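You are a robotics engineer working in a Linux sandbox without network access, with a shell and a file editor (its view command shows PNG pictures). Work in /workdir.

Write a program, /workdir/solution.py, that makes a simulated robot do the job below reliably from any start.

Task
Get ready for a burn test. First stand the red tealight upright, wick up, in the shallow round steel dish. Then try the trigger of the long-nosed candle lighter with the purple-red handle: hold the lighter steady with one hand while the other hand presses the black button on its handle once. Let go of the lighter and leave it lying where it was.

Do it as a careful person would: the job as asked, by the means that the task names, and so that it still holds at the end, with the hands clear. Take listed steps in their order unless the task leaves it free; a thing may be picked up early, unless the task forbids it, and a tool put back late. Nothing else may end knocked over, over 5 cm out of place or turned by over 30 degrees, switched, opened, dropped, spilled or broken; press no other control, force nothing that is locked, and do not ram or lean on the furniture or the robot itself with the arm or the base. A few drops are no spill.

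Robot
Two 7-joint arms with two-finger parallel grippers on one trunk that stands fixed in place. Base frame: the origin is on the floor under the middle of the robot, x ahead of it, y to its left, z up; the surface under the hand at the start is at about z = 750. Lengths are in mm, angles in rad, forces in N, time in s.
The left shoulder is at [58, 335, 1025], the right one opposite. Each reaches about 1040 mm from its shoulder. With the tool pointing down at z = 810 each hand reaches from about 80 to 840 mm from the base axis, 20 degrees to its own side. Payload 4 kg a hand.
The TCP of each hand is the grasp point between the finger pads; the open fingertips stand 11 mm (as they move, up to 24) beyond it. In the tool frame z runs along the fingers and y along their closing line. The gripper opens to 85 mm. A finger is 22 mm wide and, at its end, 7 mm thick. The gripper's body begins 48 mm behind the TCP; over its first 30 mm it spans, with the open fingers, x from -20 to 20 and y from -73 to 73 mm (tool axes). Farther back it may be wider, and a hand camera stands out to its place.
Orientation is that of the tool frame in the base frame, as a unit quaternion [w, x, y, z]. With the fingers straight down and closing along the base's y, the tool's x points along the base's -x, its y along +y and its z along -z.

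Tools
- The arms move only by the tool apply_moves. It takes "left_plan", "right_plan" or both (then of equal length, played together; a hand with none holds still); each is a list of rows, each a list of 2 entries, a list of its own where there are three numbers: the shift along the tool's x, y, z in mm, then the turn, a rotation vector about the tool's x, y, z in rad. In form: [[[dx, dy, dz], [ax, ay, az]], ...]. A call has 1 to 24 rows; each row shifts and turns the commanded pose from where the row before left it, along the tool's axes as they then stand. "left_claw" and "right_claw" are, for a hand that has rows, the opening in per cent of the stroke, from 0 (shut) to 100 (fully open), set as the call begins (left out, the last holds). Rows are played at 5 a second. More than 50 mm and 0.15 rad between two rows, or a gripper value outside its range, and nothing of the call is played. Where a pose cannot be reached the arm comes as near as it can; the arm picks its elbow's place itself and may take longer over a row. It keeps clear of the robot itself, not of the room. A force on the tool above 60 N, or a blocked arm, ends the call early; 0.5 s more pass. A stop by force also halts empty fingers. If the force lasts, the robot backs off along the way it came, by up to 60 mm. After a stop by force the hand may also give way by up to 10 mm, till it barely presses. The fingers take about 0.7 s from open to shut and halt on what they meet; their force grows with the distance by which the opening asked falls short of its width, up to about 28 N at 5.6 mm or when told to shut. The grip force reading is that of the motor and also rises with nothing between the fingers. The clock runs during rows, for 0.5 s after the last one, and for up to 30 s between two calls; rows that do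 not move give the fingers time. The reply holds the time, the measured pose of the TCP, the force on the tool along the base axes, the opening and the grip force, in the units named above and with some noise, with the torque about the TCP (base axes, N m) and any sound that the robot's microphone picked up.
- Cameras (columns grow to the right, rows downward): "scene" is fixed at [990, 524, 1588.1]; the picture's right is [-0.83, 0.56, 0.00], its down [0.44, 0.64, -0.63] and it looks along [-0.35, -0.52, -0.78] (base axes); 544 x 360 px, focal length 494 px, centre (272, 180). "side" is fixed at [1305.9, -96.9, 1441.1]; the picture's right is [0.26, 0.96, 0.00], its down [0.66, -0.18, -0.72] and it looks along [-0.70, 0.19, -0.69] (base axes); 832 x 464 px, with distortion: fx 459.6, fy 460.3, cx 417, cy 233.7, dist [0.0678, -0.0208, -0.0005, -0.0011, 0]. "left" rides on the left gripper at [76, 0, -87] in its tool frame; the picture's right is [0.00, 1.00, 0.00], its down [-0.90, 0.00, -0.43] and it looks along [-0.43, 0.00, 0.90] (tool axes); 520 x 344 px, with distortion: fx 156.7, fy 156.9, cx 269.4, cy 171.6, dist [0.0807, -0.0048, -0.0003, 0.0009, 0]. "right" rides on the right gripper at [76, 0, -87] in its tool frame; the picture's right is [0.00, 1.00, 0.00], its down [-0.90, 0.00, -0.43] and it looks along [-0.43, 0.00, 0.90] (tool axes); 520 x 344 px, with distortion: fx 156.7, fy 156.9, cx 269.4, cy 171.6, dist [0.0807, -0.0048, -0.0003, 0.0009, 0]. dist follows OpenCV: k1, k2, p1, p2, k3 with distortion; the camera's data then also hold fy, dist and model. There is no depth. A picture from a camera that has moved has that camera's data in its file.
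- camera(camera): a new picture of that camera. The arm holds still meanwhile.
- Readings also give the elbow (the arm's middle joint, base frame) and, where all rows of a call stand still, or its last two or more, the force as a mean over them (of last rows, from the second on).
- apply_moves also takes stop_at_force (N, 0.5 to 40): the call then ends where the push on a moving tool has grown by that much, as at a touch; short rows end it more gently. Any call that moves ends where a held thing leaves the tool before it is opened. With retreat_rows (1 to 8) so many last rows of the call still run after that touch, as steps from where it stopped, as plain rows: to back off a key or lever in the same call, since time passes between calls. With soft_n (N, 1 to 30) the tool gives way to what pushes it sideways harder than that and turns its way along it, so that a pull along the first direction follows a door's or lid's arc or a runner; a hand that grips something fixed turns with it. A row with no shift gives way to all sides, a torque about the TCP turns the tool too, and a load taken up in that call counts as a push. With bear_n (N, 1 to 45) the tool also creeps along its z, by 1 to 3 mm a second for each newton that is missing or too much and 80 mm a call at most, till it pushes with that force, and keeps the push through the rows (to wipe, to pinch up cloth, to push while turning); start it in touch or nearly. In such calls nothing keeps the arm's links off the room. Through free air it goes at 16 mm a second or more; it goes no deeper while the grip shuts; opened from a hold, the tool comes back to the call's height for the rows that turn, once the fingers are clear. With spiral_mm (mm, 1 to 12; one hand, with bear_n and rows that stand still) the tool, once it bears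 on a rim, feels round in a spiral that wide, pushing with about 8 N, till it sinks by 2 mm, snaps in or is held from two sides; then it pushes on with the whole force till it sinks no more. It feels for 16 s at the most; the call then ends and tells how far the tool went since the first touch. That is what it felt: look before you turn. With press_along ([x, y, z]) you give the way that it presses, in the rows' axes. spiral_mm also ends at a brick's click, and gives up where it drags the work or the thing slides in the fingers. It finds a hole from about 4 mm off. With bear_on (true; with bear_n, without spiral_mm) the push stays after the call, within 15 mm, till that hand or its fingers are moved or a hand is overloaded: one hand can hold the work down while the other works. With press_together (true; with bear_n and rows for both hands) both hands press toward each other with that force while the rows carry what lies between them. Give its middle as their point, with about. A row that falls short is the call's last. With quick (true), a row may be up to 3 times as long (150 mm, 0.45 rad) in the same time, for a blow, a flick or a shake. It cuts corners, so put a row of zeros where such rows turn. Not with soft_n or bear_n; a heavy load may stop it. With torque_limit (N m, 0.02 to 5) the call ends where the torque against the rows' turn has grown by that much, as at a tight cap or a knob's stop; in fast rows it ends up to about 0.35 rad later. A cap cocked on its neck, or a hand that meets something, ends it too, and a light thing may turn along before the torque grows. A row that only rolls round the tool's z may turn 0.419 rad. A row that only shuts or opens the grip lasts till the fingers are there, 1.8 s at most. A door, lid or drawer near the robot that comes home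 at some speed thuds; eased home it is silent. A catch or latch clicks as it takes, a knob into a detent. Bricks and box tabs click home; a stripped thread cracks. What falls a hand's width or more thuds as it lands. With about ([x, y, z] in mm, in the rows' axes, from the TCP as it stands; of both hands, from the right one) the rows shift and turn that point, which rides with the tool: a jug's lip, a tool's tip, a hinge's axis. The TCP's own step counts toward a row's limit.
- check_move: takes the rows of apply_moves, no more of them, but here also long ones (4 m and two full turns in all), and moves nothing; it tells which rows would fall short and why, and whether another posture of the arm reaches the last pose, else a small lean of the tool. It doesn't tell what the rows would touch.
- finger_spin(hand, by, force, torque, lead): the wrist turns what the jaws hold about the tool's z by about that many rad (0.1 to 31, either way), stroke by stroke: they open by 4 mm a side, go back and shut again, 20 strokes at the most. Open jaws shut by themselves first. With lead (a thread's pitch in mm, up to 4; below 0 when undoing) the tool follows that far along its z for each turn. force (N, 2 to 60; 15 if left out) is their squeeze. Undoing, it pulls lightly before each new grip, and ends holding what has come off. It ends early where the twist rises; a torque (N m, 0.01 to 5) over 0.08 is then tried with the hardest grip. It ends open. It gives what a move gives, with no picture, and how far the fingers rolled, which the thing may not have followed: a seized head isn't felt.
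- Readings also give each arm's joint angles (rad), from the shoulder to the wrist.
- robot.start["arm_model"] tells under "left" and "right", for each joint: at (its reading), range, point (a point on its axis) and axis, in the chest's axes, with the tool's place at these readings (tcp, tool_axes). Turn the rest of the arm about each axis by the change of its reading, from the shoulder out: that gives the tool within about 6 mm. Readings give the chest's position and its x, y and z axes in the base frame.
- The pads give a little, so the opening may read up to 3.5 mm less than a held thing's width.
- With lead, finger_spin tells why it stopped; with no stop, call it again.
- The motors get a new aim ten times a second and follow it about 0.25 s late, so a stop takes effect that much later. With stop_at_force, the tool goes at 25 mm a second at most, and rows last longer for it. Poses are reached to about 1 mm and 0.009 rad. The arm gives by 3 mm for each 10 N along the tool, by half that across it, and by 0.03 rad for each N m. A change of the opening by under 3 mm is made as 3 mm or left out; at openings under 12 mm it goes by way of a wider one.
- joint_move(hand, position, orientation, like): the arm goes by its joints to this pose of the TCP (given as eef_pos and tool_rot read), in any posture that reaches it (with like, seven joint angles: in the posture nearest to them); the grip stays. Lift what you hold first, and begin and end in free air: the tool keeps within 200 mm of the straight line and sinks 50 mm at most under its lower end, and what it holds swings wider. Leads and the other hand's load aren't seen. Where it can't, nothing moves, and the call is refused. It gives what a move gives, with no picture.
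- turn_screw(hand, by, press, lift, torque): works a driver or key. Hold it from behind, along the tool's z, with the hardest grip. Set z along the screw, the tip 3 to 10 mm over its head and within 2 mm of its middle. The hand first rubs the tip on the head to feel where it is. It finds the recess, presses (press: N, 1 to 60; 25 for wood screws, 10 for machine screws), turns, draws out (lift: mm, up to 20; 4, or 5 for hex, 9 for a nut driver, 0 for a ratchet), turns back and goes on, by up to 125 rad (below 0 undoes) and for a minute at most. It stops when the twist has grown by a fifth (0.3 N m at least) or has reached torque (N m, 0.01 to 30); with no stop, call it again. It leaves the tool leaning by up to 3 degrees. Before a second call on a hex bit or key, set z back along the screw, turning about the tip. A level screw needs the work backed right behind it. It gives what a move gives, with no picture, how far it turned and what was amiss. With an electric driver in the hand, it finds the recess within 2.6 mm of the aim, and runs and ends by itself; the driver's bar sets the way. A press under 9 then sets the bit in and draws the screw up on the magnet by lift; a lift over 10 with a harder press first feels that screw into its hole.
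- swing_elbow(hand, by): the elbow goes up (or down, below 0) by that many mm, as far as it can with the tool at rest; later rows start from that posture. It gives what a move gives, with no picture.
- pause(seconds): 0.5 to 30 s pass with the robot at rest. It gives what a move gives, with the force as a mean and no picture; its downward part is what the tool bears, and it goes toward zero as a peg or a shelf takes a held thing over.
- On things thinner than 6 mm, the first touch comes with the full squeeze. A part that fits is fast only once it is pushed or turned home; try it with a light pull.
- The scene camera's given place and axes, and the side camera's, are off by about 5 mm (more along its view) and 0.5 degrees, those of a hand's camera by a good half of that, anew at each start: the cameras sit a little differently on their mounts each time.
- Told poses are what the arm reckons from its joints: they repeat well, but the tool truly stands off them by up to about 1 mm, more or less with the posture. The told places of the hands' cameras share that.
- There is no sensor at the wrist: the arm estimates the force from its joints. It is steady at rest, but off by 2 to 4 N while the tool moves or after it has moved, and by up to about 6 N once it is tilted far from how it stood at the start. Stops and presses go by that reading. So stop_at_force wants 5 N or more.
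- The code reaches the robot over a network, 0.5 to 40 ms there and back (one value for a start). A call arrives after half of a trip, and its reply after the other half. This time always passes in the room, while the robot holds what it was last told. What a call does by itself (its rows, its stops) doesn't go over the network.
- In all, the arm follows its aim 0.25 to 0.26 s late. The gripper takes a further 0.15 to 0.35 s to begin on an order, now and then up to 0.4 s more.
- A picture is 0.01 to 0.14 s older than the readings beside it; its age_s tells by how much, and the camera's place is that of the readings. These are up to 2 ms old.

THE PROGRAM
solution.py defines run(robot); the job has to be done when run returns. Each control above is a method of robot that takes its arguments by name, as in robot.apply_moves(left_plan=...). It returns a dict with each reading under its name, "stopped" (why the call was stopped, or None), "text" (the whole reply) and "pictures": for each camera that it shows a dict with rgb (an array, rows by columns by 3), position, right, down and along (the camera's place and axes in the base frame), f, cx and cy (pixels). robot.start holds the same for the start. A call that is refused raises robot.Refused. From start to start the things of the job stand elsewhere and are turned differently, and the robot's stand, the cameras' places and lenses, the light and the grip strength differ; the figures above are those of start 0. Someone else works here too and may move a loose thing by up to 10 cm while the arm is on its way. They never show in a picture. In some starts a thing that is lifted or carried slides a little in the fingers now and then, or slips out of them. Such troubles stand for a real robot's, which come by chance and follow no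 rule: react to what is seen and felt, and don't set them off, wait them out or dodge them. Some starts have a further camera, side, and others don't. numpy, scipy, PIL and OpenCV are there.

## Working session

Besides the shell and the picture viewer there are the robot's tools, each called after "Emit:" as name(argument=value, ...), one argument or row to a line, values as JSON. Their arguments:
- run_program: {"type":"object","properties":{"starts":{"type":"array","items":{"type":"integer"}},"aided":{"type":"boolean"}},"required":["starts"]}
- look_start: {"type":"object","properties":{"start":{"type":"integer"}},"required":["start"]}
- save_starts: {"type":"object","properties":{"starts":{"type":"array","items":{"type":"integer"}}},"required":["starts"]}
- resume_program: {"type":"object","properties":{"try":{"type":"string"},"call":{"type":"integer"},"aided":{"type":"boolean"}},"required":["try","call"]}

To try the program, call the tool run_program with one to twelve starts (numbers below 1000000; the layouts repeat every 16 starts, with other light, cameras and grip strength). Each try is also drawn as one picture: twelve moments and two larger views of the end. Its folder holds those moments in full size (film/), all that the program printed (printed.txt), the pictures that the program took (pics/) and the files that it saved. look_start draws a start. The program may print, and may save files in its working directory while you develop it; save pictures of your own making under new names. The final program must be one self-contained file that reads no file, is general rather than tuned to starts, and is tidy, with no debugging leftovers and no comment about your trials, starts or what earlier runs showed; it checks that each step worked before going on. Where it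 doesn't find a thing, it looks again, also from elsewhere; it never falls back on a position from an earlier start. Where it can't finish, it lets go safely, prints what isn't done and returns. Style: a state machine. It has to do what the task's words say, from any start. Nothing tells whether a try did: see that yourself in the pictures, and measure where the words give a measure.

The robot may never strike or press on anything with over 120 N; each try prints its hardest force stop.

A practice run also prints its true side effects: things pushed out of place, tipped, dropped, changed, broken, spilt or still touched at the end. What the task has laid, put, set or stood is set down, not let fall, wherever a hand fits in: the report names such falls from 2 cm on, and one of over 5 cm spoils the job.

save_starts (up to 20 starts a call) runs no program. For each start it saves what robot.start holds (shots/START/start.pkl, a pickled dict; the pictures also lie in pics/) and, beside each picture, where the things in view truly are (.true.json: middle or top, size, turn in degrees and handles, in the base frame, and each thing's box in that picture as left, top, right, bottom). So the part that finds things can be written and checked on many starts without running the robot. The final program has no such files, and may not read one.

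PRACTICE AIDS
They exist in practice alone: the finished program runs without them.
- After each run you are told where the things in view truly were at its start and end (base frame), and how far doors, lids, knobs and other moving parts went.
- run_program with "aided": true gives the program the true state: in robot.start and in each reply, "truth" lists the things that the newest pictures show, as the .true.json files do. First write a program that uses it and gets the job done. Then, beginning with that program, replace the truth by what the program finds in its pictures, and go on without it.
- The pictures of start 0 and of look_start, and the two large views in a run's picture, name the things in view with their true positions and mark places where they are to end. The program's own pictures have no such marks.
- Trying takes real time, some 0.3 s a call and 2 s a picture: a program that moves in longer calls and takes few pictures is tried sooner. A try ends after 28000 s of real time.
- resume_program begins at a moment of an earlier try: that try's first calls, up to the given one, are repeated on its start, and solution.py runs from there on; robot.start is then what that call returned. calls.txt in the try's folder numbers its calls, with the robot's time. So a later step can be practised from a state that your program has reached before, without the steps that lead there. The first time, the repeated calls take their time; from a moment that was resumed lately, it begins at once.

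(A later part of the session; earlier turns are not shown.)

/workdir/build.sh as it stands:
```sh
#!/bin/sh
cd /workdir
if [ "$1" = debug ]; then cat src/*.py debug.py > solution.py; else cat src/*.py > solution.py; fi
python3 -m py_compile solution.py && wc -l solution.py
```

View /workdir/v/a.png

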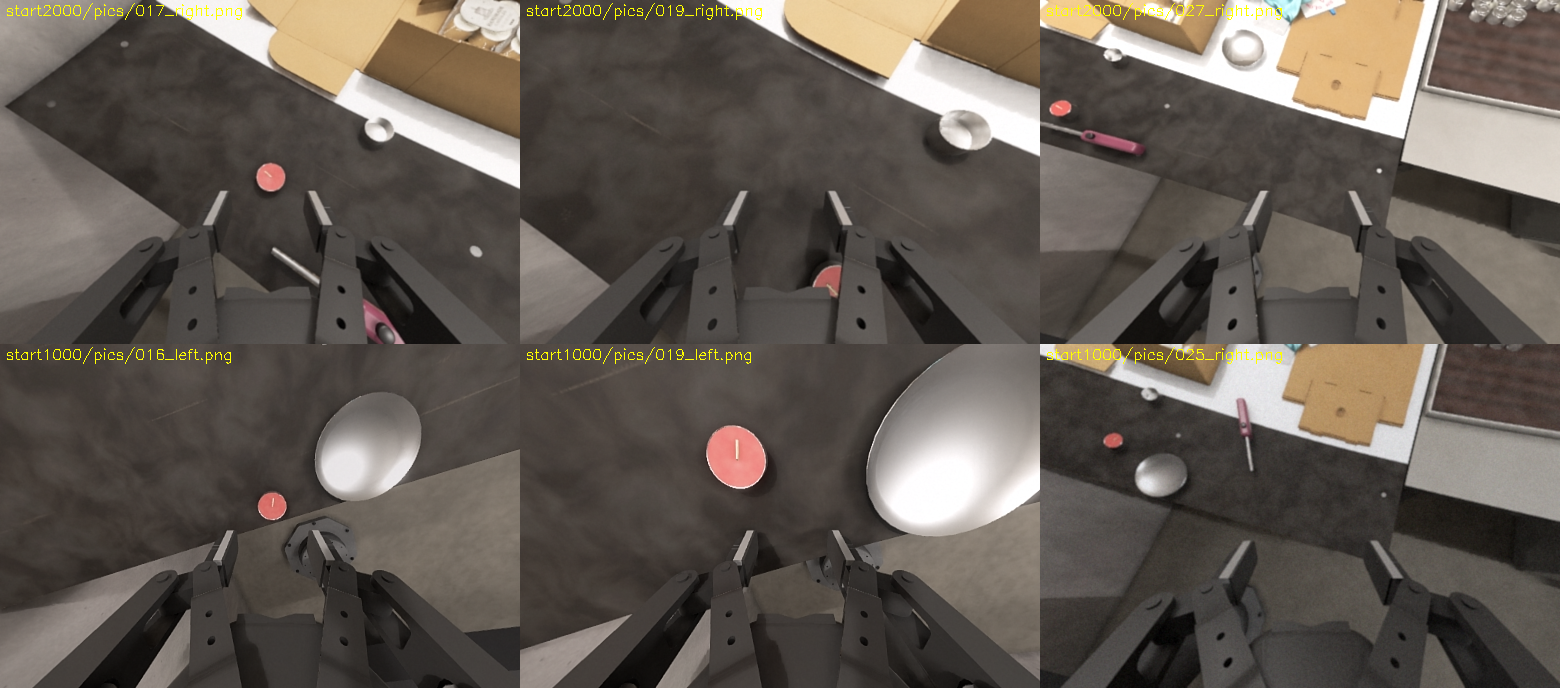

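```bash
cd /workdir && ./build.sh && awk 'length > 118 {print FILENAME": "FNR": "length}' solution.py; grep -n "truth\|open(\|pickle\|debug" solution.py; md5sum solution.py; cp solution.py solution_v3.py
```

```text
1236 solution.py
f5f0c4f8f0a8520bd0a0d2c0b3c8362a  solution.py
```

Emit:
run_program(
  starts=[3008,3009,3010,3011,3012,3013],
  aided=false,
)

```text
start 3008: the program ran to its end; ended at 117 s after 65 calls; force stops 0; side effects: none; picture: runs/028_start3008/film.png
truly, at the start (base frame, mm): tealight middle [642.0, 292.0, 757.0], turned 74.0 degrees; burn dish top [918.0, -72.0, 754.0], turned -161.0 degrees; candle lighter middle [573.0, 142.0, 763.0], turned 92.0 degrees; lighter button middle [574.0, 125.0, 779.0], slid to -0.0 (shut 0.0, open 3.0); spent tealight cup middle [780.0, 204.0, 757.0], turned -90.0 degrees
truly, at the end (base frame, mm): tealight middle [918.0, -71.0, 761.0], turned 54.0 degrees; burn dish top [918.0, -72.0, 754.0], turned -161.0 degrees; candle lighter middle [573.0, 141.0, 763.0], turned 92.0 degrees; lighter button middle [574.0, 125.0, 779.0], slid to -0.0 (shut 0.0, open 3.0); spent tealight cup middle [780.0, 204.0, 757.0], turned -90.0 degrees; open box left side flap middle [837.0, 347.0, 755.0], turned to 7.0 degrees (shut 90.0, open 0.0); third blank locking flap middle [855.0, -345.0, 755.0], turned to -0.0 degrees (shut 90.0, open 0.0); bottom blank locking flap middle [851.0, -345.0, 751.0], turned to -0.0 degrees (shut 90.0, open 0.0); second blank locking flap middle [853.0, -341.0, 753.0], turned to -0.0 degrees (shut 90.0, open 0.0); top blank locking flap middle [857.0, -343.0, 757.0], turned to -0.0 degrees (shut 90.0, open 0.0); open box left corner flap middle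 [868.0, 231.0, 786.0], turned to 2.0 degrees (shut 90.0, open 0.0); top blank rim fold middle [893.0, -343.0, 757.0], turned to -0.0 degrees (shut 90.0, open 0.0)
truly, parts that move: lighter button slides from 0 (shut) to 3 (open) mm: -0 at the start, -0 to 3 on the way, -0 at the end; third blank locking flap turns from 90 (shut) to 0 (open) degrees: -0 at the start, -0 to -0 on the way, -0 at the end; bottom blank locking flap turns from 90 (shut) to 0 (open) degrees: -0 at the start, -0 to -0 on the way, -0 at the end; second blank locking flap turns from 90 (shut) to 0 (open) degrees: -0 at the start, -0 to -0 on the way, -0 at the end; top blank locking flap turns from 90 (shut) to 0 (open) degrees: -0 at the start, -0 to -0 on the way, -0 at the end; top blank rim fold turns from 90 (shut) to 0 (open) degrees: -0 at the start, -0 to -0 on the way, -0 at the end; open box left side flap turns from 90 (shut) to 0 (open) degrees: 7 at the start, 7 to 7 on the way, 7 at the end; open box left corner flap turns from 90 (shut) to 0 (open) degrees: 2 at the start, 2 to 2 on the way, 2 at the end
Done.

start 3009: the program ran to its end; ended at 154 s after 85 calls; force stops 0; side effects: none; picture: runs/028_start3009/film.png
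truly, at the start (base frame, mm): tealight middle [907.0, 73.0, 757.0], turned 83.0 degrees; burn dish top [895.0, -170.0, 754.0], turned -171.0 degrees; candle lighter middle [689.0, -290.0, 763.0], turned 104.0 degrees; lighter button middle [693.0, -306.0, 779.0], slid to -0.0 (shut 0.0, open 3.0); spent tealight cup middle [812.0, 30.0, 757.0], turned -90.0 degrees
truly, at the end (base frame, mm): tealight middle [895.0, -169.0, 761.0], turned 53.0 degrees; burn dish top [895.0, -169.0, 754.0], turned -171.0 degrees; candle lighter middle [689.0, -290.0, 763.0], turned 103.0 degrees; lighter button middle [693.0, -306.0, 779.0], slid to -0.0 (shut 0.0, open 3.0)
truly, parts that move: lighter button slides from 0 (shut) to 3 (open) mm: -0 at the start, -0 to 3 on the way, -0 at the end; second blank locking flap turns from 90 (shut) to 0 (open) degrees: -0 at the start, -0 to -0 on the way, -0 at the end; top blank locking flap turns from 90 (shut) to 0 (open) degrees: -0 at the start, -0 to -0 on the way, -0 at the end; third blank locking flap turns from 90 (shut) to 0 (open) degrees: -0 at the start, -0 to -0 on the way, -0 at the end; bottom blank locking flap turns from 90 (shut) to 0 (open) degrees: -0 at the start, -0 to -0 on the way, -0 at the end; top blank rim fold turns from 90 (shut) to 0 (open) degrees: -0 at the start, -0 to -0 on the way, -0 at the end; bottom blank rim fold turns from 90 (shut) to 0 (open) degrees: -0 at the start, -0 to -0 on the way, -0 at the end; bottom blank left front corner flap turns from 90 (shut) to 0 (open) degrees: 0 at the start, 0 to 0 on the way, 0 at the end
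GRIP_TEALIGHT: the tealight is not between the fingers
Done.

start 3010: the program ran to its end; ended at 122 s after 68 calls; force stops 0; side effects: none; picture: runs/028_start3010/film.png
truly, at the start (base frame, mm): tealight middle [647.0, 206.0, 757.0], turned 167.0 degrees; burn dish top [689.0, -185.0, 754.0], turned 90.0 degrees; candle lighter middle [615.0, 71.0, 763.0], turned 7.0 degrees; lighter button middle [598.0, 69.0, 779.0], slid to -0.0 (shut 0.0, open 3.0); steel test dish middle [689.0, -185.0, 757.0], turned 90.0 degrees; spent tealight cup middle [780.0, 90.0, 757.0], turned -90.0 degrees; open box left corner flap middle [868.0, 181.0, 786.0], turned to 2.0 degrees (shut 90.0, open 0.0); open box left side flap middle [837.0, 296.0, 755.0], turned to 7.0 degrees (shut 90.0, open 0.0)
truly, at the end (base frame, mm): tealight middle [689.0, -185.0, 761.0], turned 151.0 degrees; burn dish top [689.0, -185.0, 754.0], turned 90.0 degrees; candle lighter middle [615.0, 71.0, 763.0], turned 7.0 degrees; lighter button middle [598.0, 69.0, 779.0], slid to -0.0 (shut 0.0, open 3.0); steel test dish middle [689.0, -185.0, 757.0], turned 90.0 degrees; open box left side flap middle [837.0, 296.0, 755.0], turned to 7.0 degrees (shut 90.0, open 0.0); second blank locking flap middle [853.0, -391.0, 753.0], turned to -0.0 degrees (shut 90.0, open 0.0); third blank locking flap middle [855.0, -395.0, 755.0], turned to -0.0 degrees (shut 90.0, open 0.0); top blank locking flap middle [857.0, -393.0, 757.0], turned to -0.0 degrees (shut 90.0, open 0.0); bottom blank locking flap middle [851.0, -395.0, 751.0], turned to -0.0 degrees (shut 90.0, open 0.0); top blank rim fold middle [893.0, -393.0, 757.0], turned to -0.0 degrees (shut 90.0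, open 0.0); open box left corner flap middle [868.0, 181.0, 786.0], turned to 2.0 degrees (shut 90.0, open 0.0); spent tealight cup middle [780.0, 90.0, 757.0], turned -90.0 degrees
truly, parts that move: lighter button slides from 0 (shut) to 3 (open) mm: -0 at the start, -0 to 3 on the way, -0 at the end; open box left corner flap turns from 90 (shut) to 0 (open) degrees: 2 at the start, 2 to 2 on the way, 2 at the end; open box left side flap turns from 90 (shut) to 0 (open) degrees: 7 at the start, 7 to 7 on the way, 7 at the end; second blank locking flap turns from 90 (shut) to 0 (open) degrees: -0 at the start, -0 to -0 on the way, -0 at the end; bottom blank locking flap turns from 90 (shut) to 0 (open) degrees: -0 at the start, -0 to -0 on the way, -0 at the end; top blank locking flap turns from 90 (shut) to 0 (open) degrees: -0 at the start, -0 to -0 on the way, -0 at the end; third blank locking flap turns from 90 (shut) to 0 (open) degrees: -0 at the start, -0 to -0 on the way, -0 at the end; top blank rim fold turns from 90 (shut) to 0 (open) degrees: -0 at the start, -0 to -0 on the way, -0 at the end
Done.

start 3011: the program ran to its end; ended at 130 s after 73 calls; force stops 0; side effects: none; picture: runs/028_start3011/film.png
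truly, at the start (base frame, mm): tealight middle [683.0, 66.0, 757.0], turned 134.0 degrees; burn dish top [981.0, -138.0, 754.0], turned 55.0 degrees; candle lighter middle [737.0, 151.0, 763.0], turned -19.0 degrees; lighter button middle [721.0, 157.0, 779.0], slid to -0.0 (shut 0.0, open 3.0)
truly, at the end (base frame, mm): tealight middle [983.0, -137.0, 761.0], turned 137.0 degrees; burn dish top [981.0, -138.0, 754.0], turned 55.0 degrees; candle lighter middle [737.0, 151.0, 763.0], turned -18.0 degrees; lighter button middle [721.0, 156.0, 779.0], slid to -0.0 (shut 0.0, open 3.0)
truly, parts that move: lighter button slides from 0 (shut) to 3 (open) mm: -0 at the start, -0 to 3 on the way, -0 at the end; second blank locking flap turns from 90 (shut) to 0 (open) degrees: -0 at the start, -0 to -0 on the way, -0 at the end; bottom blank locking flap turns from 90 (shut) to 0 (open) degrees: -0 at the start, -0 to -0 on the way, -0 at the end; third blank locking flap turns from 90 (shut) to 0 (open) degrees: -0 at the start, -0 to -0 on the way, -0 at the end; top blank locking flap turns from 90 (shut) to 0 (open) degrees: -0 at the start, -0 to -0 on the way, -0 at the end; bottom blank left front corner flap turns from 90 (shut) to 0 (open) degrees: 0 at the start, 0 to 0 on the way, 0 at the end; second blank left front corner flap turns from 90 (shut) to 0 (open) degrees: 0 at the start, 0 to 0 on the way, 0 at the end; third blank left front corner flap turns from 90 (shut) to 0 (open) degrees: 0 at the start, 0 to 0 on the way, 0 at the end
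Done.

start 3012: the program ran to its end; ended at 118 s after 68 calls; force stops 0; side effects: none; picture: runs/028_start3012/film.png
truly, at the start (base frame, mm): tealight middle [863.0, 156.0, 757.0], turned 138.0 degrees; burn dish top [967.0, -97.0, 754.0], turned 161.0 degrees; candle lighter middle [660.0, -164.0, 763.0], turned -157.0 degrees; lighter button middle [675.0, -158.0, 779.0], slid to -0.0 (shut 0.0, open 3.0)
truly, at the end (base frame, mm): tealight middle [968.0, -96.0, 761.0], turned 124.0 degrees; burn dish top [967.0, -96.0, 754.0], turned 160.0 degrees; candle lighter middle [660.0, -165.0, 763.0], turned -156.0 degrees; lighter button middle [675.0, -158.0, 779.0], slid to -0.0 (shut 0.0, open 3.0); open box left side flap middle [887.0, 346.0, 755.0], turned to 7.0 degrees (shut 90.0, open 0.0); bottom blank locking flap middle [901.0, -345.0, 751.0], turned to -0.0 degrees (shut 90.0, open 0.0); second blank locking flap middle [903.0, -341.0, 753.0], turned to -0.0 degrees (shut 90.0, open 0.0); third blank locking flap middle [905.0, -345.0, 755.0], turned to -0.0 degrees (shut 90.0, open 0.0); top blank locking flap middle [907.0, -343.0, 757.0], turned to -0.0 degrees (shut 90.0, open 0.0); open box left corner flap middle [918.0, 230.0, 786.0], turned to 2.0 degrees (shut 90.0, open 0.0)
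truly, parts that move: lighter button slides from 0 (shut) to 3 (open) mm: -0 at the start, -0 to 3 on the way, -0 at the end; open box left side flap turns from 90 (shut) to 0 (open) degrees: 7 at the start, 7 to 7 on the way, 7 at the end; open box left corner flap turns from 90 (shut) to 0 (open) degrees: 2 at the start, 2 to 2 on the way, 2 at the end; bottom blank locking flap turns from 90 (shut) to 0 (open) degrees: -0 at the start, -0 to -0 on the way, -0 at the end; second blank locking flap turns from 90 (shut) to 0 (open) degrees: -0 at the start, -0 to -0 on the way, -0 at the end; third blank locking flap turns from 90 (shut) to 0 (open) degrees: -0 at the start, -0 to -0 on the way, -0 at the end; top blank locking flap turns from 90 (shut) to 0 (open) degrees: -0 at the start, -0 to -0 on the way, -0 at the end; bottom blank rim fold turns from 90 (shut) to 0 (open) degrees: -0 at the start, -0 to -0 on the way, -0 at the end
Done.

start 3013: the program ran to its end; ended at 122 s after 69 calls; force stops 0; side effects: none; picture: runs/028_start3013/film.png
truly, at the start (base frame, mm): tealight middle [716.0, 107.0, 757.0], turned 106.0 degrees; burn dish top [751.0, -197.0, 754.0], turned -12.0 degrees; candle lighter middle [719.0, -28.0, 763.0], turned -34.0 degrees; lighter button middle [705.0, -18.0, 779.0], slid to -0.0 (shut 0.0, open 3.0); steel test dish middle [751.0, -197.0, 757.0], turned -12.0 degrees; spent tealight cup middle [797.0, 80.0, 757.0], turned -90.0 degrees; second blank locking flap middle [903.0, -291.0, 753.0], turned to -0.0 degrees (shut 90.0, open 0.0); bottom blank locking flap middle [901.0, -295.0, 751.0], turned to -0.0 degrees (shut 90.0, open 0.0); third blank locking flap middle [905.0, -295.0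, 755.0], turned to -0.0 degrees (shut 90.0, open 0.0); top blank locking flap middle [907.0, -293.0, 757.0], turned to -0.0 degrees (shut 90.0, open 0.0)
truly, at the end (base frame, mm): tealight middle [752.0, -197.0, 761.0], turned 69.0 degrees; burn dish top [751.0, -197.0, 754.0], turned -12.0 degrees; candle lighter middle [719.0, -28.0, 763.0], turned -35.0 degrees; lighter button middle [705.0, -18.0, 779.0], slid to -0.0 (shut 0.0, open 3.0); steel test dish middle [751.0, -197.0, 757.0], turned -12.0 degrees; open box left side flap middle [887.0, 397.0, 755.0], turned to 7.0 degrees (shut 90.0, open 0.0); open box left corner flap middle [918.0, 281.0, 786.0], turned to 2.0 degrees (shut 90.0, open 0.0); bottom blank locking flap middle [901.0, -295.0, 751.0], turned to -0.0 degrees (shut 90.0, open 0.0); third blank locking flap middle [905.0, -295.0, 755.0], turned to -0.0 degrees (shut 90.0, open 0.0); second blank locking flap middle [903.0, -291.0, 753.0], turned to -0.0 degrees (shut 90.0, open 0.0); top blank locking flap middle [907.0, -293.0, 757.0], turned to -0.0 degrees (shut 90.0, open 0.0)
truly, parts that move: lighter button slides from 0 (shut) to 3 (open) mm: -0 at the start, -0 to 3 on the way, -0 at the end; second blank locking flap turns from 90 (shut) to 0 (open) degrees: -0 at the start, -0 to -0 on the way, -0 at the end; bottom blank locking flap turns from 90 (shut) to 0 (open) degrees: -0 at the start, -0 to -0 on the way, -0 at the end; third blank locking flap turns from 90 (shut) to 0 (open) degrees: -0 at the start, -0 to -0 on the way, -0 at the end; top blank locking flap turns from 90 (shut) to 0 (open) degrees: -0 at the start, -0 to -0 on the way, -0 at the end; open box left corner flap turns from 90 (shut) to 0 (open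) degrees: 2 at the start, 2 to 2 on the way, 2 at the end; open box left side flap turns from 90 (shut) to 0 (open) degrees: 7 at the start, 7 to 7 on the way, 7 at the end; bottom blank left front corner flap turns from 90 (shut) to 0 (open) degrees: 0 at the start, 0 to 0 on the way, 0 at the end
Done.
```

Emit:
run_program(
  starts=[3014,3015,3016,3017,3018],
  aided=false,
)

```text
start 3014: the program ran to its end; ended at 111 s after 64 calls; force stops 0; side effects: none; picture: runs/029_start3014/film.png
truly, at the start (base frame, mm): tealight middle [804.0, 248.0, 757.0], turned 134.0 degrees; burn dish top [931.0, -59.0, 754.0], turned -88.0 degrees; candle lighter middle [715.0, 222.0, 763.0], turned 81.0 degrees; lighter button middle [712.0, 206.0, 779.0], slid to -0.0 (shut 0.0, open 3.0); spent tealight cup middle [880.0, 231.0, 757.0], turned -90.0 degrees
truly, at the end (base frame, mm): tealight middle [931.0, -60.0, 761.0], turned 159.0 degrees; burn dish top [930.0, -61.0, 754.0], turned -88.0 degrees; candle lighter middle [716.0, 222.0, 763.0], turned 82.0 degrees; lighter button middle [713.0, 206.0, 779.0], slid to -0.0 (shut 0.0, open 3.0); spent tealight cup middle [880.0, 231.0, 757.0], turned -90.0 degrees
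truly, parts that move: lighter button slides from 0 (shut) to 3 (open) mm: -0 at the start, -0 to 3 on the way, -0 at the end; open box left side flap turns from 90 (shut) to 0 (open) degrees: 7 at the start, 7 to 7 on the way, 7 at the end; open box left corner flap turns from 90 (shut) to 0 (open) degrees: 2 at the start, 2 to 2 on the way, 2 at the end; open box back wall turns from 90 (shut) to 0 (open) degrees: 0 at the start, 0 to 0 on the way, 0 at the end; open box lid turns from 90 (shut) to 0 (open) degrees: -0 at the start, -0 to -0 on the way, -0 at the end; open box tuck flap turns from 90 (shut) to 0 (open) degrees: 14 at the start, 14 to 14 on the way, 14 at the end; open box right corner flap turns from 90 (shut) to 0 (open) degrees: 42 at the start, 42 to 42 on the way, 42 at the end; second blank left front corner flap turns from 90 (shut) to 0 (open) degrees: 0 at the start, 0 to 0 on the way, 0 at the end
Done.

start 3015: the program ran to its end; ended at 111 s after 66 calls; force stops 0; side effects: none; picture: runs/029_start3015/film.png
truly, at the start (base frame, mm): tealight middle [769.0, 314.0, 757.0], turned 23.0 degrees; burn dish top [766.0, 82.0, 754.0], turned -170.0 degrees; candle lighter middle [693.0, -198.0, 763.0], turned 55.0 degrees; lighter button middle [683.0, -212.0, 779.0], slid to -0.0 (shut 0.0, open 3.0)
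truly, at the end (base frame, mm): tealight middle [767.0, 82.0, 761.0], turned -10.0 degrees; burn dish top [766.0, 82.0, 754.0], turned -170.0 degrees; candle lighter middle [694.0, -199.0, 763.0], turned 55.0 degrees; lighter button middle [684.0, -212.0, 779.0], slid to -0.0 (shut 0.0, open 3.0); open box left side flap middle [887.0, 397.0, 755.0], turned to 7.0 degrees (shut 90.0, open 0.0); open box left corner flap middle [918.0, 281.0, 786.0], turned to 2.0 degrees (shut 90.0, open 0.0); bottom blank locking flap middle [901.0, -295.0, 751.0], turned to -0.0 degrees (shut 90.0, open 0.0); third blank locking flap middle [905.0, -295.0, 755.0], turned to -0.0 degrees (shut 90.0, open 0.0); second blank locking flap middle [903.0, -291.0, 753.0], turned to -0.0 degrees (shut 90.0, open 0.0); top blank locking flap middle [907.0, -293.0, 757.0], turned to -0.0 degrees (shut 90.0, open 0.0); steel test dish middle [766.0, 82.0, 757.0], turned -170.0 degrees
truly, parts that move: lighter button slides from 0 (shut) to 3 (open) mm: -0 at the start, -0 to 3 on the way, -0 at the end; open box left side flap turns from 90 (shut) to 0 (open) degrees: 7 at the start, 7 to 7 on the way, 7 at the end; open box left corner flap turns from 90 (shut) to 0 (open) degrees: 2 at the start, 2 to 2 on the way, 2 at the end; bottom blank locking flap turns from 90 (shut) to 0 (open) degrees: -0 at the start, -0 to -0 on the way, -0 at the end; third blank locking flap turns from 90 (shut) to 0 (open) degrees: -0 at the start, -0 to -0 on the way, -0 at the end; second blank locking flap turns from 90 (shut) to 0 (open) degrees: -0 at the start, -0 to -0 on the way, -0 at the end; top blank locking flap turns from 90 (shut) to 0 (open) degrees: -0 at the start, -0 to -0 on the way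, -0 at the end; open box back wall turns from 90 (shut) to 0 (open) degrees: 0 at the start, 0 to 0 on the way, 0 at the end
Done.

start 3016: the program ran to its end; ended at 204 s after 117 calls; force stops 0; side effects: none; picture: runs/029_start3016/film.png
truly, at the start (base frame, mm): tealight middle [610.0, 149.0, 757.0], turned -33.0 degrees; burn dish top [635.0, 29.0, 754.0], turned 167.0 degrees; candle lighter middle [800.0, -125.0, 763.0], turned -153.0 degrees; lighter button middle [814.0, -117.0, 779.0], slid to -0.0 (shut 0.0, open 3.0); steel test dish middle [635.0, 29.0, 757.0], turned 167.0 degrees; spent tealight cup middle [830.0, 144.0, 757.0], turned -90.0 degrees; open box left corner flap middle [918.0, 230.0, 786.0], turned to 2.0 degrees (shut 90.0, open 0.0)
truly, at the end (base frame, mm): tealight middle [635.0, 27.0, 761.0], turned -88.0 degrees; burn dish top [635.0, 29.0, 754.0], turned 167.0 degrees; candle lighter middle [799.0, -126.0, 763.0], turned -153.0 degrees; lighter button middle [814.0, -118.0, 779.0], slid to -0.0 (shut 0.0, open 3.0); open box left side flap middle [887.0, 346.0, 755.0], turned to 7.0 degrees (shut 90.0, open 0.0); bottom blank locking flap middle [901.0, -345.0, 751.0], turned to -0.0 degrees (shut 90.0, open 0.0); second blank locking flap middle [903.0, -341.0, 753.0], turned to -0.0 degrees (shut 90.0, open 0.0); third blank locking flap middle [905.0, -345.0, 755.0], turned to -0.0 degrees (shut 90.0, open 0.0); top blank locking flap middle [907.0, -343.0, 757.0], turned to -0.0 degrees (shut 90.0, open 0.0); steel test dish middle [635.0, 29.0, 757.0], turned 167.0 degrees; spent tealight cup middle [830.0, 144.0, 757.0], turned -90.0 degrees; open box left corner flap middle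 [918.0, 230.0, 786.0], turned to 2.0 degrees (shut 90.0, open 0.0)
truly, parts that move: lighter button slides from 0 (shut) to 3 (open) mm: -0 at the start, -0 to 3 on the way, -0 at the end; open box left corner flap turns from 90 (shut) to 0 (open) degrees: 2 at the start, 2 to 2 on the way, 2 at the end; open box left side flap turns from 90 (shut) to 0 (open) degrees: 7 at the start, 7 to 7 on the way, 7 at the end; bottom blank locking flap turns from 90 (shut) to 0 (open) degrees: -0 at the start, -0 to -0 on the way, -0 at the end; second blank locking flap turns from 90 (shut) to 0 (open) degrees: -0 at the start, -0 to -0 on the way, -0 at the end; third blank locking flap turns from 90 (shut) to 0 (open) degrees: -0 at the start, -0 to -0 on the way, -0 at the end; top blank locking flap turns from 90 (shut) to 0 (open) degrees: -0 at the start, -0 to -0 on the way, -0 at the end; open box back wall turns from 90 (shut) to 0 (open) degrees: 0 at the start, 0 to 0 on the way, 0 at the end
GRIP_TEALIGHT: the tealight is not between the fingers
Done.

start 3017: the program ran to its end; ended at 119 s after 69 calls; force stops 0; side effects: none; picture: runs/029_start3017/film.png
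truly, at the start (base frame, mm): tealight middle [865.0, 247.0, 757.0], turned -47.0 degrees; burn dish top [794.0, -270.0, 754.0], turned 32.0 degrees; candle lighter middle [723.0, 96.0, 763.0], turned -66.0 degrees; lighter button middle [716.0, 111.0, 779.0], slid to -0.0 (shut 0.0, open 3.0); steel test dish middle [794.0, -270.0, 757.0], turned 32.0 degrees
truly, at the end (base frame, mm): tealight middle [793.0, -269.0, 761.0], turned -109.0 degrees; burn dish top [794.0, -270.0, 754.0], turned 32.0 degrees; candle lighter middle [724.0, 96.0, 763.0], turned -65.0 degrees; lighter button middle [717.0, 111.0, 779.0], slid to -0.0 (shut 0.0, open 3.0); steel test dish middle [794.0, -270.0, 757.0], turned 32.0 degrees
truly, parts that move: lighter button slides from 0 (shut) to 3 (open) mm: -0 at the start, -0 to 3 on the way, -0 at the end; open box left side flap turns from 90 (shut) to 0 (open) degrees: 7 at the start, 7 to 7 on the way, 7 at the end; open box left corner flap turns from 90 (shut) to 0 (open) degrees: 2 at the start, 2 to 2 on the way, 2 at the end; open box lid turns from 90 (shut) to 0 (open) degrees: -0 at the start, -0 to -0 on the way, -0 at the end; open box tuck flap turns from 90 (shut) to 0 (open) degrees: 14 at the start, 14 to 14 on the way, 14 at the end; open box back wall turns from 90 (shut) to 0 (open) degrees: 0 at the start, 0 to 0 on the way, 0 at the end; open box right corner flap turns from 90 (shut) to 0 (open) degrees: 42 at the start, 42 to 42 on the way, 42 at the end; bottom blank left front corner flap turns from 90 (shut) to 0 (open) degrees: 0 at the start, 0 to 0 on the way, 0 at the end
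Done.

start 3018: the program ran to its end; ended at 152 s after 86 calls; force stops 0; side effects: none; picture: runs/029_start3018/film.png
truly, at the start (base frame, mm): tealight middle [666.0, 241.0, 757.0], turned 99.0 degrees; burn dish top [804.0, -79.0, 754.0], turned 171.0 degrees; candle lighter middle [663.0, 81.0, 763.0], turned -41.0 degrees; lighter button middle [651.0, 92.0, 779.0], slid to -0.0 (shut 0.0, open 3.0); steel test dish middle [804.0, -79.0, 757.0], turned 171.0 degrees; open box left side flap middle [887.0, 346.0, 755.0], turned to 7.0 degrees (shut 90.0, open 0.0); spent tealight cup middle [830.0, 83.0, 757.0], turned -90.0 degrees; open box left corner flap middle [918.0, 230.0, 786.0], turned to 2.0 degrees (shut 90.0, open 0.0)
truly, at the end (base frame, mm): tealight middle [805.0, -79.0, 761.0], turned 38.0 degrees; burn dish top [804.0, -79.0, 754.0], turned 171.0 degrees; candle lighter middle [664.0, 81.0, 763.0], turned -41.0 degrees; lighter button middle [651.0, 92.0, 779.0], slid to -0.0 (shut 0.0, open 3.0); open box left side flap middle [887.0, 346.0, 755.0], turned to 7.0 degrees (shut 90.0, open 0.0); bottom blank locking flap middle [901.0, -345.0, 751.0], turned to -0.0 degrees (shut 90.0, open 0.0); second blank locking flap middle [903.0, -341.0, 753.0], turned to -0.0 degrees (shut 90.0, open 0.0); third blank locking flap middle [905.0, -345.0, 755.0], turned to -0.0 degrees (shut 90.0, open 0.0); top blank locking flap middle [907.0, -343.0, 757.0], turned to -0.0 degrees (shut 90.0, open 0.0); open box left corner flap middle [918.0, 230.0, 786.0], turned to 2.0 degrees (shut 90.0, open 0.0)
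truly, parts that move: lighter button slides from 0 (shut) to 3 (open) mm: -0 at the start, -0 to 3 on the way, -0 at the end; open box left side flap turns from 90 (shut) to 0 (open) degrees: 7 at the start, 7 to 7 on the way, 7 at the end; open box left corner flap turns from 90 (shut) to 0 (open) degrees: 2 at the start, 2 to 2 on the way, 2 at the end; bottom blank locking flap turns from 90 (shut) to 0 (open) degrees: -0 at the start, -0 to -0 on the way, -0 at the end; second blank locking flap turns from 90 (shut) to 0 (open) degrees: -0 at the start, -0 to -0 on the way, -0 at the end; third blank locking flap turns from 90 (shut) to 0 (open) degrees: -0 at the start, -0 to -0 on the way, -0 at the end; top blank locking flap turns from 90 (shut) to 0 (open) degrees: -0 at the start, -0 to -0 on the way, -0 at the end; bottom blank left front corner flap turns from 90 (shut) to 0 (open) degrees: 0 at the start, 0 to 0 on the way, 0 at the end
GRIP_TEALIGHT: the tealight is not between the fingers
Done.
```

Emit:
run_program(
  starts=[3019,3020,3021,3022,3023],
  aided=false,
)

```text
start 3019: the program ran to its end; ended at 108 s after 64 calls; force stops 0; side effects: none; picture: runs/030_start3019/film.png
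truly, at the start (base frame, mm): tealight middle [812.0, 187.0, 757.0], turned 0.0 degrees; burn dish top [867.0, -84.0, 754.0], turned 162.0 degrees; candle lighter middle [601.0, 139.0, 763.0], turned -98.0 degrees; lighter button middle [603.0, 156.0, 779.0], slid to -0.0 (shut 0.0, open 3.0); steel test dish middle [867.0, -84.0, 757.0], turned 162.0 degrees; spent tealight cup middle [780.0, 119.0, 757.0], turned -90.0 degrees; second blank locking flap middle [853.0, -341.0, 753.0], turned to -0.0 degrees (shut 90.0, open 0.0); bottom blank locking flap middle [851.0, -345.0, 751.0], turned to -0.0 degrees (shut 90.0, open 0.0); top blank locking flap middle [857.0, -343.0, 757.0], turned to -0.0 degrees (shut 90.0, open 0.0); third blank locking flap middle [855.0, -345.0, 755.0], turned to -0.0 degrees (shut 90.0, open 0.0)
truly, at the end (base frame, mm): tealight middle [867.0, -83.0, 761.0], turned 11.0 degrees; burn dish top [867.0, -84.0, 754.0], turned 162.0 degrees; candle lighter middle [602.0, 139.0, 763.0], turned -97.0 degrees; lighter button middle [604.0, 156.0, 779.0], slid to -0.0 (shut 0.0, open 3.0); open box left side flap middle [837.0, 346.0, 755.0], turned to 7.0 degrees (shut 90.0, open 0.0); third blank locking flap middle [855.0, -345.0, 755.0], turned to -0.0 degrees (shut 90.0, open 0.0); bottom blank locking flap middle [851.0, -345.0, 751.0], turned to -0.0 degrees (shut 90.0, open 0.0); second blank locking flap middle [853.0, -341.0, 753.0], turned to -0.0 degrees (shut 90.0, open 0.0); top blank locking flap middle [857.0, -343.0, 757.0], turned to -0.0 degrees (shut 90.0, open 0.0); open box left corner flap middle [868.0, 231.0, 786.0], turned to 2.0 degrees (shut 90.0, open 0.0); bottom blank rim fold middle [887.0, -344.0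, 751.0], turned to -0.0 degrees (shut 90.0, open 0.0); second blank rim fold middle [889.0, -341.0, 753.0], turned to -0.0 degrees (shut 90.0, open 0.0); top blank rim fold middle [893.0, -343.0, 757.0], turned to -0.0 degrees (shut 90.0, open 0.0); spent tealight cup middle [780.0, 119.0, 757.0], turned -90.0 degrees
truly, parts that move: lighter button slides from 0 (shut) to 3 (open) mm: -0 at the start, -0 to 3 on the way, -0 at the end; second blank locking flap turns from 90 (shut) to 0 (open) degrees: -0 at the start, -0 to -0 on the way, -0 at the end; bottom blank locking flap turns from 90 (shut) to 0 (open) degrees: -0 at the start, -0 to -0 on the way, -0 at the end; top blank locking flap turns from 90 (shut) to 0 (open) degrees: -0 at the start, -0 to -0 on the way, -0 at the end; third blank locking flap turns from 90 (shut) to 0 (open) degrees: -0 at the start, -0 to -0 on the way, -0 at the end; open box left corner flap turns from 90 (shut) to 0 (open) degrees: 2 at the start, 2 to 2 on the way, 2 at the end; open box left side flap turns from 90 (shut) to 0 (open) degrees: 7 at the start, 7 to 7 on the way, 7 at the end; second blank rim fold turns from 90 (shut) to 0 (open) degrees: -0 at the start, -0 to -0 on the way, -0 at the end
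Done.

start 3020: the program ran to its end; ended at 198 s after 111 calls; force stops 0; side effects: none; picture: runs/030_start3020/film.png
truly, at the start (base frame, mm): tealight middle [561.0, 101.0, 757.0], turned 47.0 degrees; burn dish top [773.0, -107.0, 754.0], turned 105.0 degrees; candle lighter middle [689.0, 209.0, 763.0], turned 110.0 degrees; lighter button middle [694.0, 193.0, 779.0], slid to -0.0 (shut 0.0, open 3.0); steel test dish middle [773.0, -107.0, 757.0], turned 105.0 degrees; spent tealight cup middle [780.0, 178.0, 757.0], turned -90.0 degrees; second blank locking flap middle [853.0, -291.0, 753.0], turned to -0.0 degrees (shut 90.0, open 0.0); bottom blank locking flap middle [851.0, -295.0, 751.0], turned to -0.0 degrees (shut 90.0, open 0.0); top blank locking flap middle [857.0, -293.0, 757.0], turned to -0.0 degrees (shut 90.0, open 0.0); third blank locking flap middle [855.0, -295.0, 755.0], turned to -0.0 degrees (shut 90.0, open 0.0)
truly, at the end (base frame, mm): tealight middle [773.0, -106.0, 761.0], turned 24.0 degrees; burn dish top [773.0, -107.0, 754.0], turned 105.0 degrees; candle lighter middle [689.0, 209.0, 763.0], turned 111.0 degrees; lighter button middle [694.0, 193.0, 779.0], slid to -0.0 (shut 0.0, open 3.0); open box left side flap middle [837.0, 396.0, 755.0], turned to 7.0 degrees (shut 90.0, open 0.0); spent tealight cup middle [780.0, 178.0, 757.0], turned -90.0 degrees; open box left corner flap middle [868.0, 281.0, 786.0], turned to 2.0 degrees (shut 90.0, open 0.0); third blank locking flap middle [855.0, -295.0, 755.0], turned to -0.0 degrees (shut 90.0, open 0.0); bottom blank locking flap middle [851.0, -295.0, 751.0], turned to -0.0 degrees (shut 90.0, open 0.0); top blank locking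 flap middle [857.0, -293.0, 757.0], turned to -0.0 degrees (shut 90.0, open 0.0); second blank locking flap middle [853.0, -291.0, 753.0], turned to -0.0 degrees (shut 90.0, open 0.0); steel test dish middle [773.0, -107.0, 757.0], turned 105.0 degrees; top blank rim fold middle [893.0, -293.0, 757.0], turned to -0.0 degrees (shut 90.0, open 0.0)
truly, parts that move: lighter button slides from 0 (shut) to 3 (open) mm: -0 at the start, -0 to 3 on the way, -0 at the end; second blank locking flap turns from 90 (shut) to 0 (open) degrees: -0 at the start, -0 to -0 on the way, -0 at the end; bottom blank locking flap turns from 90 (shut) to 0 (open) degrees: -0 at the start, -0 to -0 on the way, -0 at the end; top blank locking flap turns from 90 (shut) to 0 (open) degrees: -0 at the start, -0 to -0 on the way, -0 at the end; third blank locking flap turns from 90 (shut) to 0 (open) degrees: -0 at the start, -0 to -0 on the way, -0 at the end; open box left corner flap turns from 90 (shut) to 0 (open) degrees: 2 at the start, 2 to 2 on the way, 2 at the end; open box left side flap turns from 90 (shut) to 0 (open) degrees: 7 at the start, 7 to 7 on the way, 7 at the end; top blank rim fold turns from 90 (shut) to 0 (open) degrees: -0 at the start, -0 to -0 on the way, -0 at the end
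Done.

start 3021: the program ran to its end; ended at 123 s after 69 calls; force stops 0; side effects: none; picture: runs/030_start3021/film.png
truly, at the start (base frame, mm): tealight middle [873.0, 190.0, 757.0], turned 175.0 degrees; burn dish top [882.0, -61.0, 754.0], turned -131.0 degrees; candle lighter middle [652.0, 182.0, 763.0], turned 167.0 degrees; lighter button middle [668.0, 178.0, 779.0], slid to -0.0 (shut 0.0, open 3.0); steel test dish middle [882.0, -61.0, 757.0], turned -131.0 degrees
truly, at the end (base frame, mm): tealight middle [883.0, -62.0, 761.0], turned 131.0 degrees; burn dish top [882.0, -61.0, 754.0], turned -131.0 degrees; candle lighter middle [652.0, 182.0, 763.0], turned 167.0 degrees; lighter button middle [669.0, 178.0, 779.0], slid to -0.0 (shut 0.0, open 3.0); open box left side flap middle [887.0, 346.0, 755.0], turned to 7.0 degrees (shut 90.0, open 0.0); bottom blank locking flap middle [901.0, -345.0, 751.0], turned to -0.0 degrees (shut 90.0, open 0.0); second blank locking flap middle [903.0, -341.0, 753.0], turned to -0.0 degrees (shut 90.0, open 0.0); third blank locking flap middle [905.0, -345.0, 755.0], turned to -0.0 degrees (shut 90.0, open 0.0); top blank locking flap middle [907.0, -343.0, 757.0], turned to -0.0 degrees (shut 90.0, open 0.0); open box left corner flap middle [918.0, 230.0, 786.0], turned to 2.0 degrees (shut 90.0, open 0.0)
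truly, parts that move: lighter button slides from 0 (shut) to 3 (open) mm: -0 at the start, -0 to 3 on the way, -0 at the end; open box left side flap turns from 90 (shut) to 0 (open) degrees: 7 at the start, 7 to 7 on the way, 7 at the end; open box left corner flap turns from 90 (shut) to 0 (open) degrees: 2 at the start, 2 to 2 on the way, 2 at the end; bottom blank locking flap turns from 90 (shut) to 0 (open) degrees: -0 at the start, -0 to -0 on the way, -0 at the end; second blank locking flap turns from 90 (shut) to 0 (open) degrees: -0 at the start, -0 to -0 on the way, -0 at the end; third blank locking flap turns from 90 (shut) to 0 (open) degrees: -0 at the start, -0 to -0 on the way, -0 at the end; top blank locking flap turns from 90 (shut) to 0 (open) degrees: -0 at the start, -0 to -0 on the way, -0 at the end; open box lid turns from 90 (shut) to 0 (open) degrees: -0 at the start, -0 to -0 on the way, -0 at the end
Done.

start 3022: the program ran to its end; ended at 104 s after 62 calls; force stops 0; side effects: none; picture: runs/030_start3022/film.png
truly, at the start (base frame, mm): tealight middle [824.0, 26.0, 757.0], turned 155.0 degrees; burn dish top [712.0, -251.0, 754.0], turned -178.0 degrees; candle lighter middle [575.0, 189.0, 763.0], turned 75.0 degrees; lighter button middle [571.0, 173.0, 779.0], slid to -0.0 (shut 0.0, open 3.0); steel test dish middle [712.0, -251.0, 757.0], turned -178.0 degrees; open box left corner flap middle [868.0, 231.0, 786.0], turned to 2.0 degrees (shut 90.0, open 0.0); open box left side flap middle [837.0, 347.0, 755.0], turned to 7.0 degrees (shut 90.0, open 0.0); spent tealight cup middle [748.0, 30.0, 757.0], turned -90.0 degrees; second blank locking flap middle [853.0, -341.0, 753.0], turned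 to -0.0 degrees (shut 90.0, open 0.0); bottom blank locking flap middle [851.0, -345.0, 751.0], turned to -0.0 degrees (shut 90.0, open 0.0); third blank locking flap middle [855.0, -345.0, 755.0], turned to -0.0 degrees (shut 90.0, open 0.0); top blank locking flap middle [857.0, -343.0, 757.0], turned to -0.0 degrees (shut 90.0, open 0.0); top blank rim fold middle [893.0, -343.0, 757.0], turned to -0.0 degrees (shut 90.0, open 0.0); candle pack middle [916.0, 160.0, 760.0], turned 0.0 degrees; bottom blank front wall middle [926.0, -344.0, 751.0], turned to 0.0 degrees (shut 90.0, open 0.0); second blank front wall middle [928.0, -341.0, 753.0], turned to 0.0 degrees (shut 90.0, open 0.0)
truly, at the end (base frame, mm): tealight middle [712.0, -250.0, 761.0], turned 160.0 degrees; burn dish top [712.0, -251.0, 754.0], turned -178.0 degrees; candle lighter middle [576.0, 189.0, 763.0], turned 75.0 degrees; lighter button middle [572.0, 173.0, 779.0], slid to -0.0 (shut 0.0, open 3.0); steel test dish middle [712.0, -251.0, 757.0], turned -178.0 degrees; open box left side flap middle [837.0, 347.0, 755.0], turned to 7.0 degrees (shut 90.0, open 0.0); third blank locking flap middle [855.0, -345.0, 755.0], turned to -0.0 degrees (shut 90.0, open 0.0); bottom blank locking flap middle [851.0, -345.0, 751.0], turned to -0.0 degrees (shut 90.0, open 0.0); second blank locking flap middle [853.0, -341.0, 753.0], turned to -0.0 degrees (shut 90.0, open 0.0); top blank locking flap middle [857.0, -343.0, 757.0], turned to -0.0 degrees (shut 90.0, open 0.0); open box left corner flap middle [868.0, 231.0, 786.0], turned to 2.0 degrees (shut 90.0, open 0.0); top blank rim fold middle [893.0, -343.0, 757.0], turned to -0.0 degrees (shut 90.0, open 0.0)
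truly, parts that move: lighter button slides from 0 (shut) to 3 (open) mm: -0 at the start, -0 to 3 on the way, -0 at the end; open box left corner flap turns from 90 (shut) to 0 (open) degrees: 2 at the start, 2 to 2 on the way, 2 at the end; open box left side flap turns from 90 (shut) to 0 (open) degrees: 7 at the start, 7 to 7 on the way, 7 at the end; second blank locking flap turns from 90 (shut) to 0 (open) degrees: -0 at the start, -0 to -0 on the way, -0 at the end; bottom blank locking flap turns from 90 (shut) to 0 (open) degrees: -0 at the start, -0 to -0 on the way, -0 at the end; third blank locking flap turns from 90 (shut) to 0 (open) degrees: -0 at the start, -0 to -0 on the way, -0 at the end; top blank locking flap turns from 90 (shut) to 0 (open) degrees: -0 at the start, -0 to -0 on the way, -0 at the end; top blank rim fold turns from 90 (shut) to 0 (open) degrees: -0 at the start, -0 to -0 on the way, -0 at the end
Done.

start 3023: the program ran to its end; ended at 127 s after 70 calls; force stops 0; side effects: none; picture: runs/030_start3023/film.png
truly, at the start (base frame, mm): tealight middle [668.0, 77.0, 757.0], turned -29.0 degrees; burn dish top [892.0, -54.0, 754.0], turned -74.0 degrees; candle lighter middle [708.0, -203.0, 763.0], turned 11.0 degrees; lighter button middle [691.0, -206.0, 779.0], slid to -0.0 (shut 0.0, open 3.0); spent tealight cup middle [830.0, 63.0, 757.0], turned -90.0 degrees
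truly, at the end (base frame, mm): tealight middle [892.0, -54.0, 761.0], turned -31.0 degrees; burn dish top [892.0, -54.0, 754.0], turned -74.0 degrees; candle lighter middle [708.0, -204.0, 763.0], turned 10.0 degrees; lighter button middle [692.0, -207.0, 779.0], slid to -0.0 (shut 0.0, open 3.0); open box left side flap middle [887.0, 346.0, 755.0], turned to 7.0 degrees (shut 90.0, open 0.0); bottom blank locking flap middle [901.0, -345.0, 751.0], turned to -0.0 degrees (shut 90.0, open 0.0); second blank locking flap middle [903.0, -341.0, 753.0], turned to -0.0 degrees (shut 90.0, open 0.0); third blank locking flap middle [905.0, -345.0, 755.0], turned to -0.0 degrees (shut 90.0, open 0.0); top blank locking flap middle [907.0, -343.0, 757.0], turned to -0.0 degrees (shut 90.0, open 0.0); open box left corner flap middle [918.0, 230.0, 786.0], turned to 2.0 degrees (shut 90.0, open 0.0)
truly, parts that move: lighter button slides from 0 (shut) to 3 (open) mm: -0 at the start, -0 to 3 on the way, -0 at the end; open box left corner flap turns from 90 (shut) to 0 (open) degrees: 2 at the start, 2 to 2 on the way, 2 at the end; open box left side flap turns from 90 (shut) to 0 (open) degrees: 7 at the start, 7 to 7 on the way, 7 at the end; bottom blank locking flap turns from 90 (shut) to 0 (open) degrees: -0 at the start, -0 to -0 on the way, -0 at the end; second blank locking flap turns from 90 (shut) to 0 (open) degrees: -0 at the start, -0 to -0 on the way, -0 at the end; third blank locking flap turns from 90 (shut) to 0 (open) degrees: -0 at the start, -0 to -0 on the way, -0 at the end; top blank locking flap turns from 90 (shut) to 0 (open) degrees: -0 at the start, -0 to -0 on the way, -0 at the end; bottom blank rim fold turns from 90 (shut) to 0 (open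) degrees: -0 at the start, -0 to -0 on the way, -0 at the end
Done.
```

```bash
cd /workdir && md5sum solution.py solution_v3.py && wc -l solution.py && ls runs | tail -20 && ls runs/029_start3016 2>/dev/null
```

```text
f5f0c4f8f0a8520bd0a0d2c0b3c8362a  solution.py
f5f0c4f8f0a8520bd0a0d2c0b3c8362a  solution_v3.py
1236 solution.py
027_start2001
027_start2002
027_start21
027_start42
028_start3008
028_start3009
028_start3010
028_start3011
028_start3012
028_start3013
029_start3014
029_start3015
029_start3016
029_start3017
029_start3018
030_start3019
030_start3020
030_start3021
030_start3022
030_start3023
calls.txt
film
film.png
pics
printed.txt
solution.py
```

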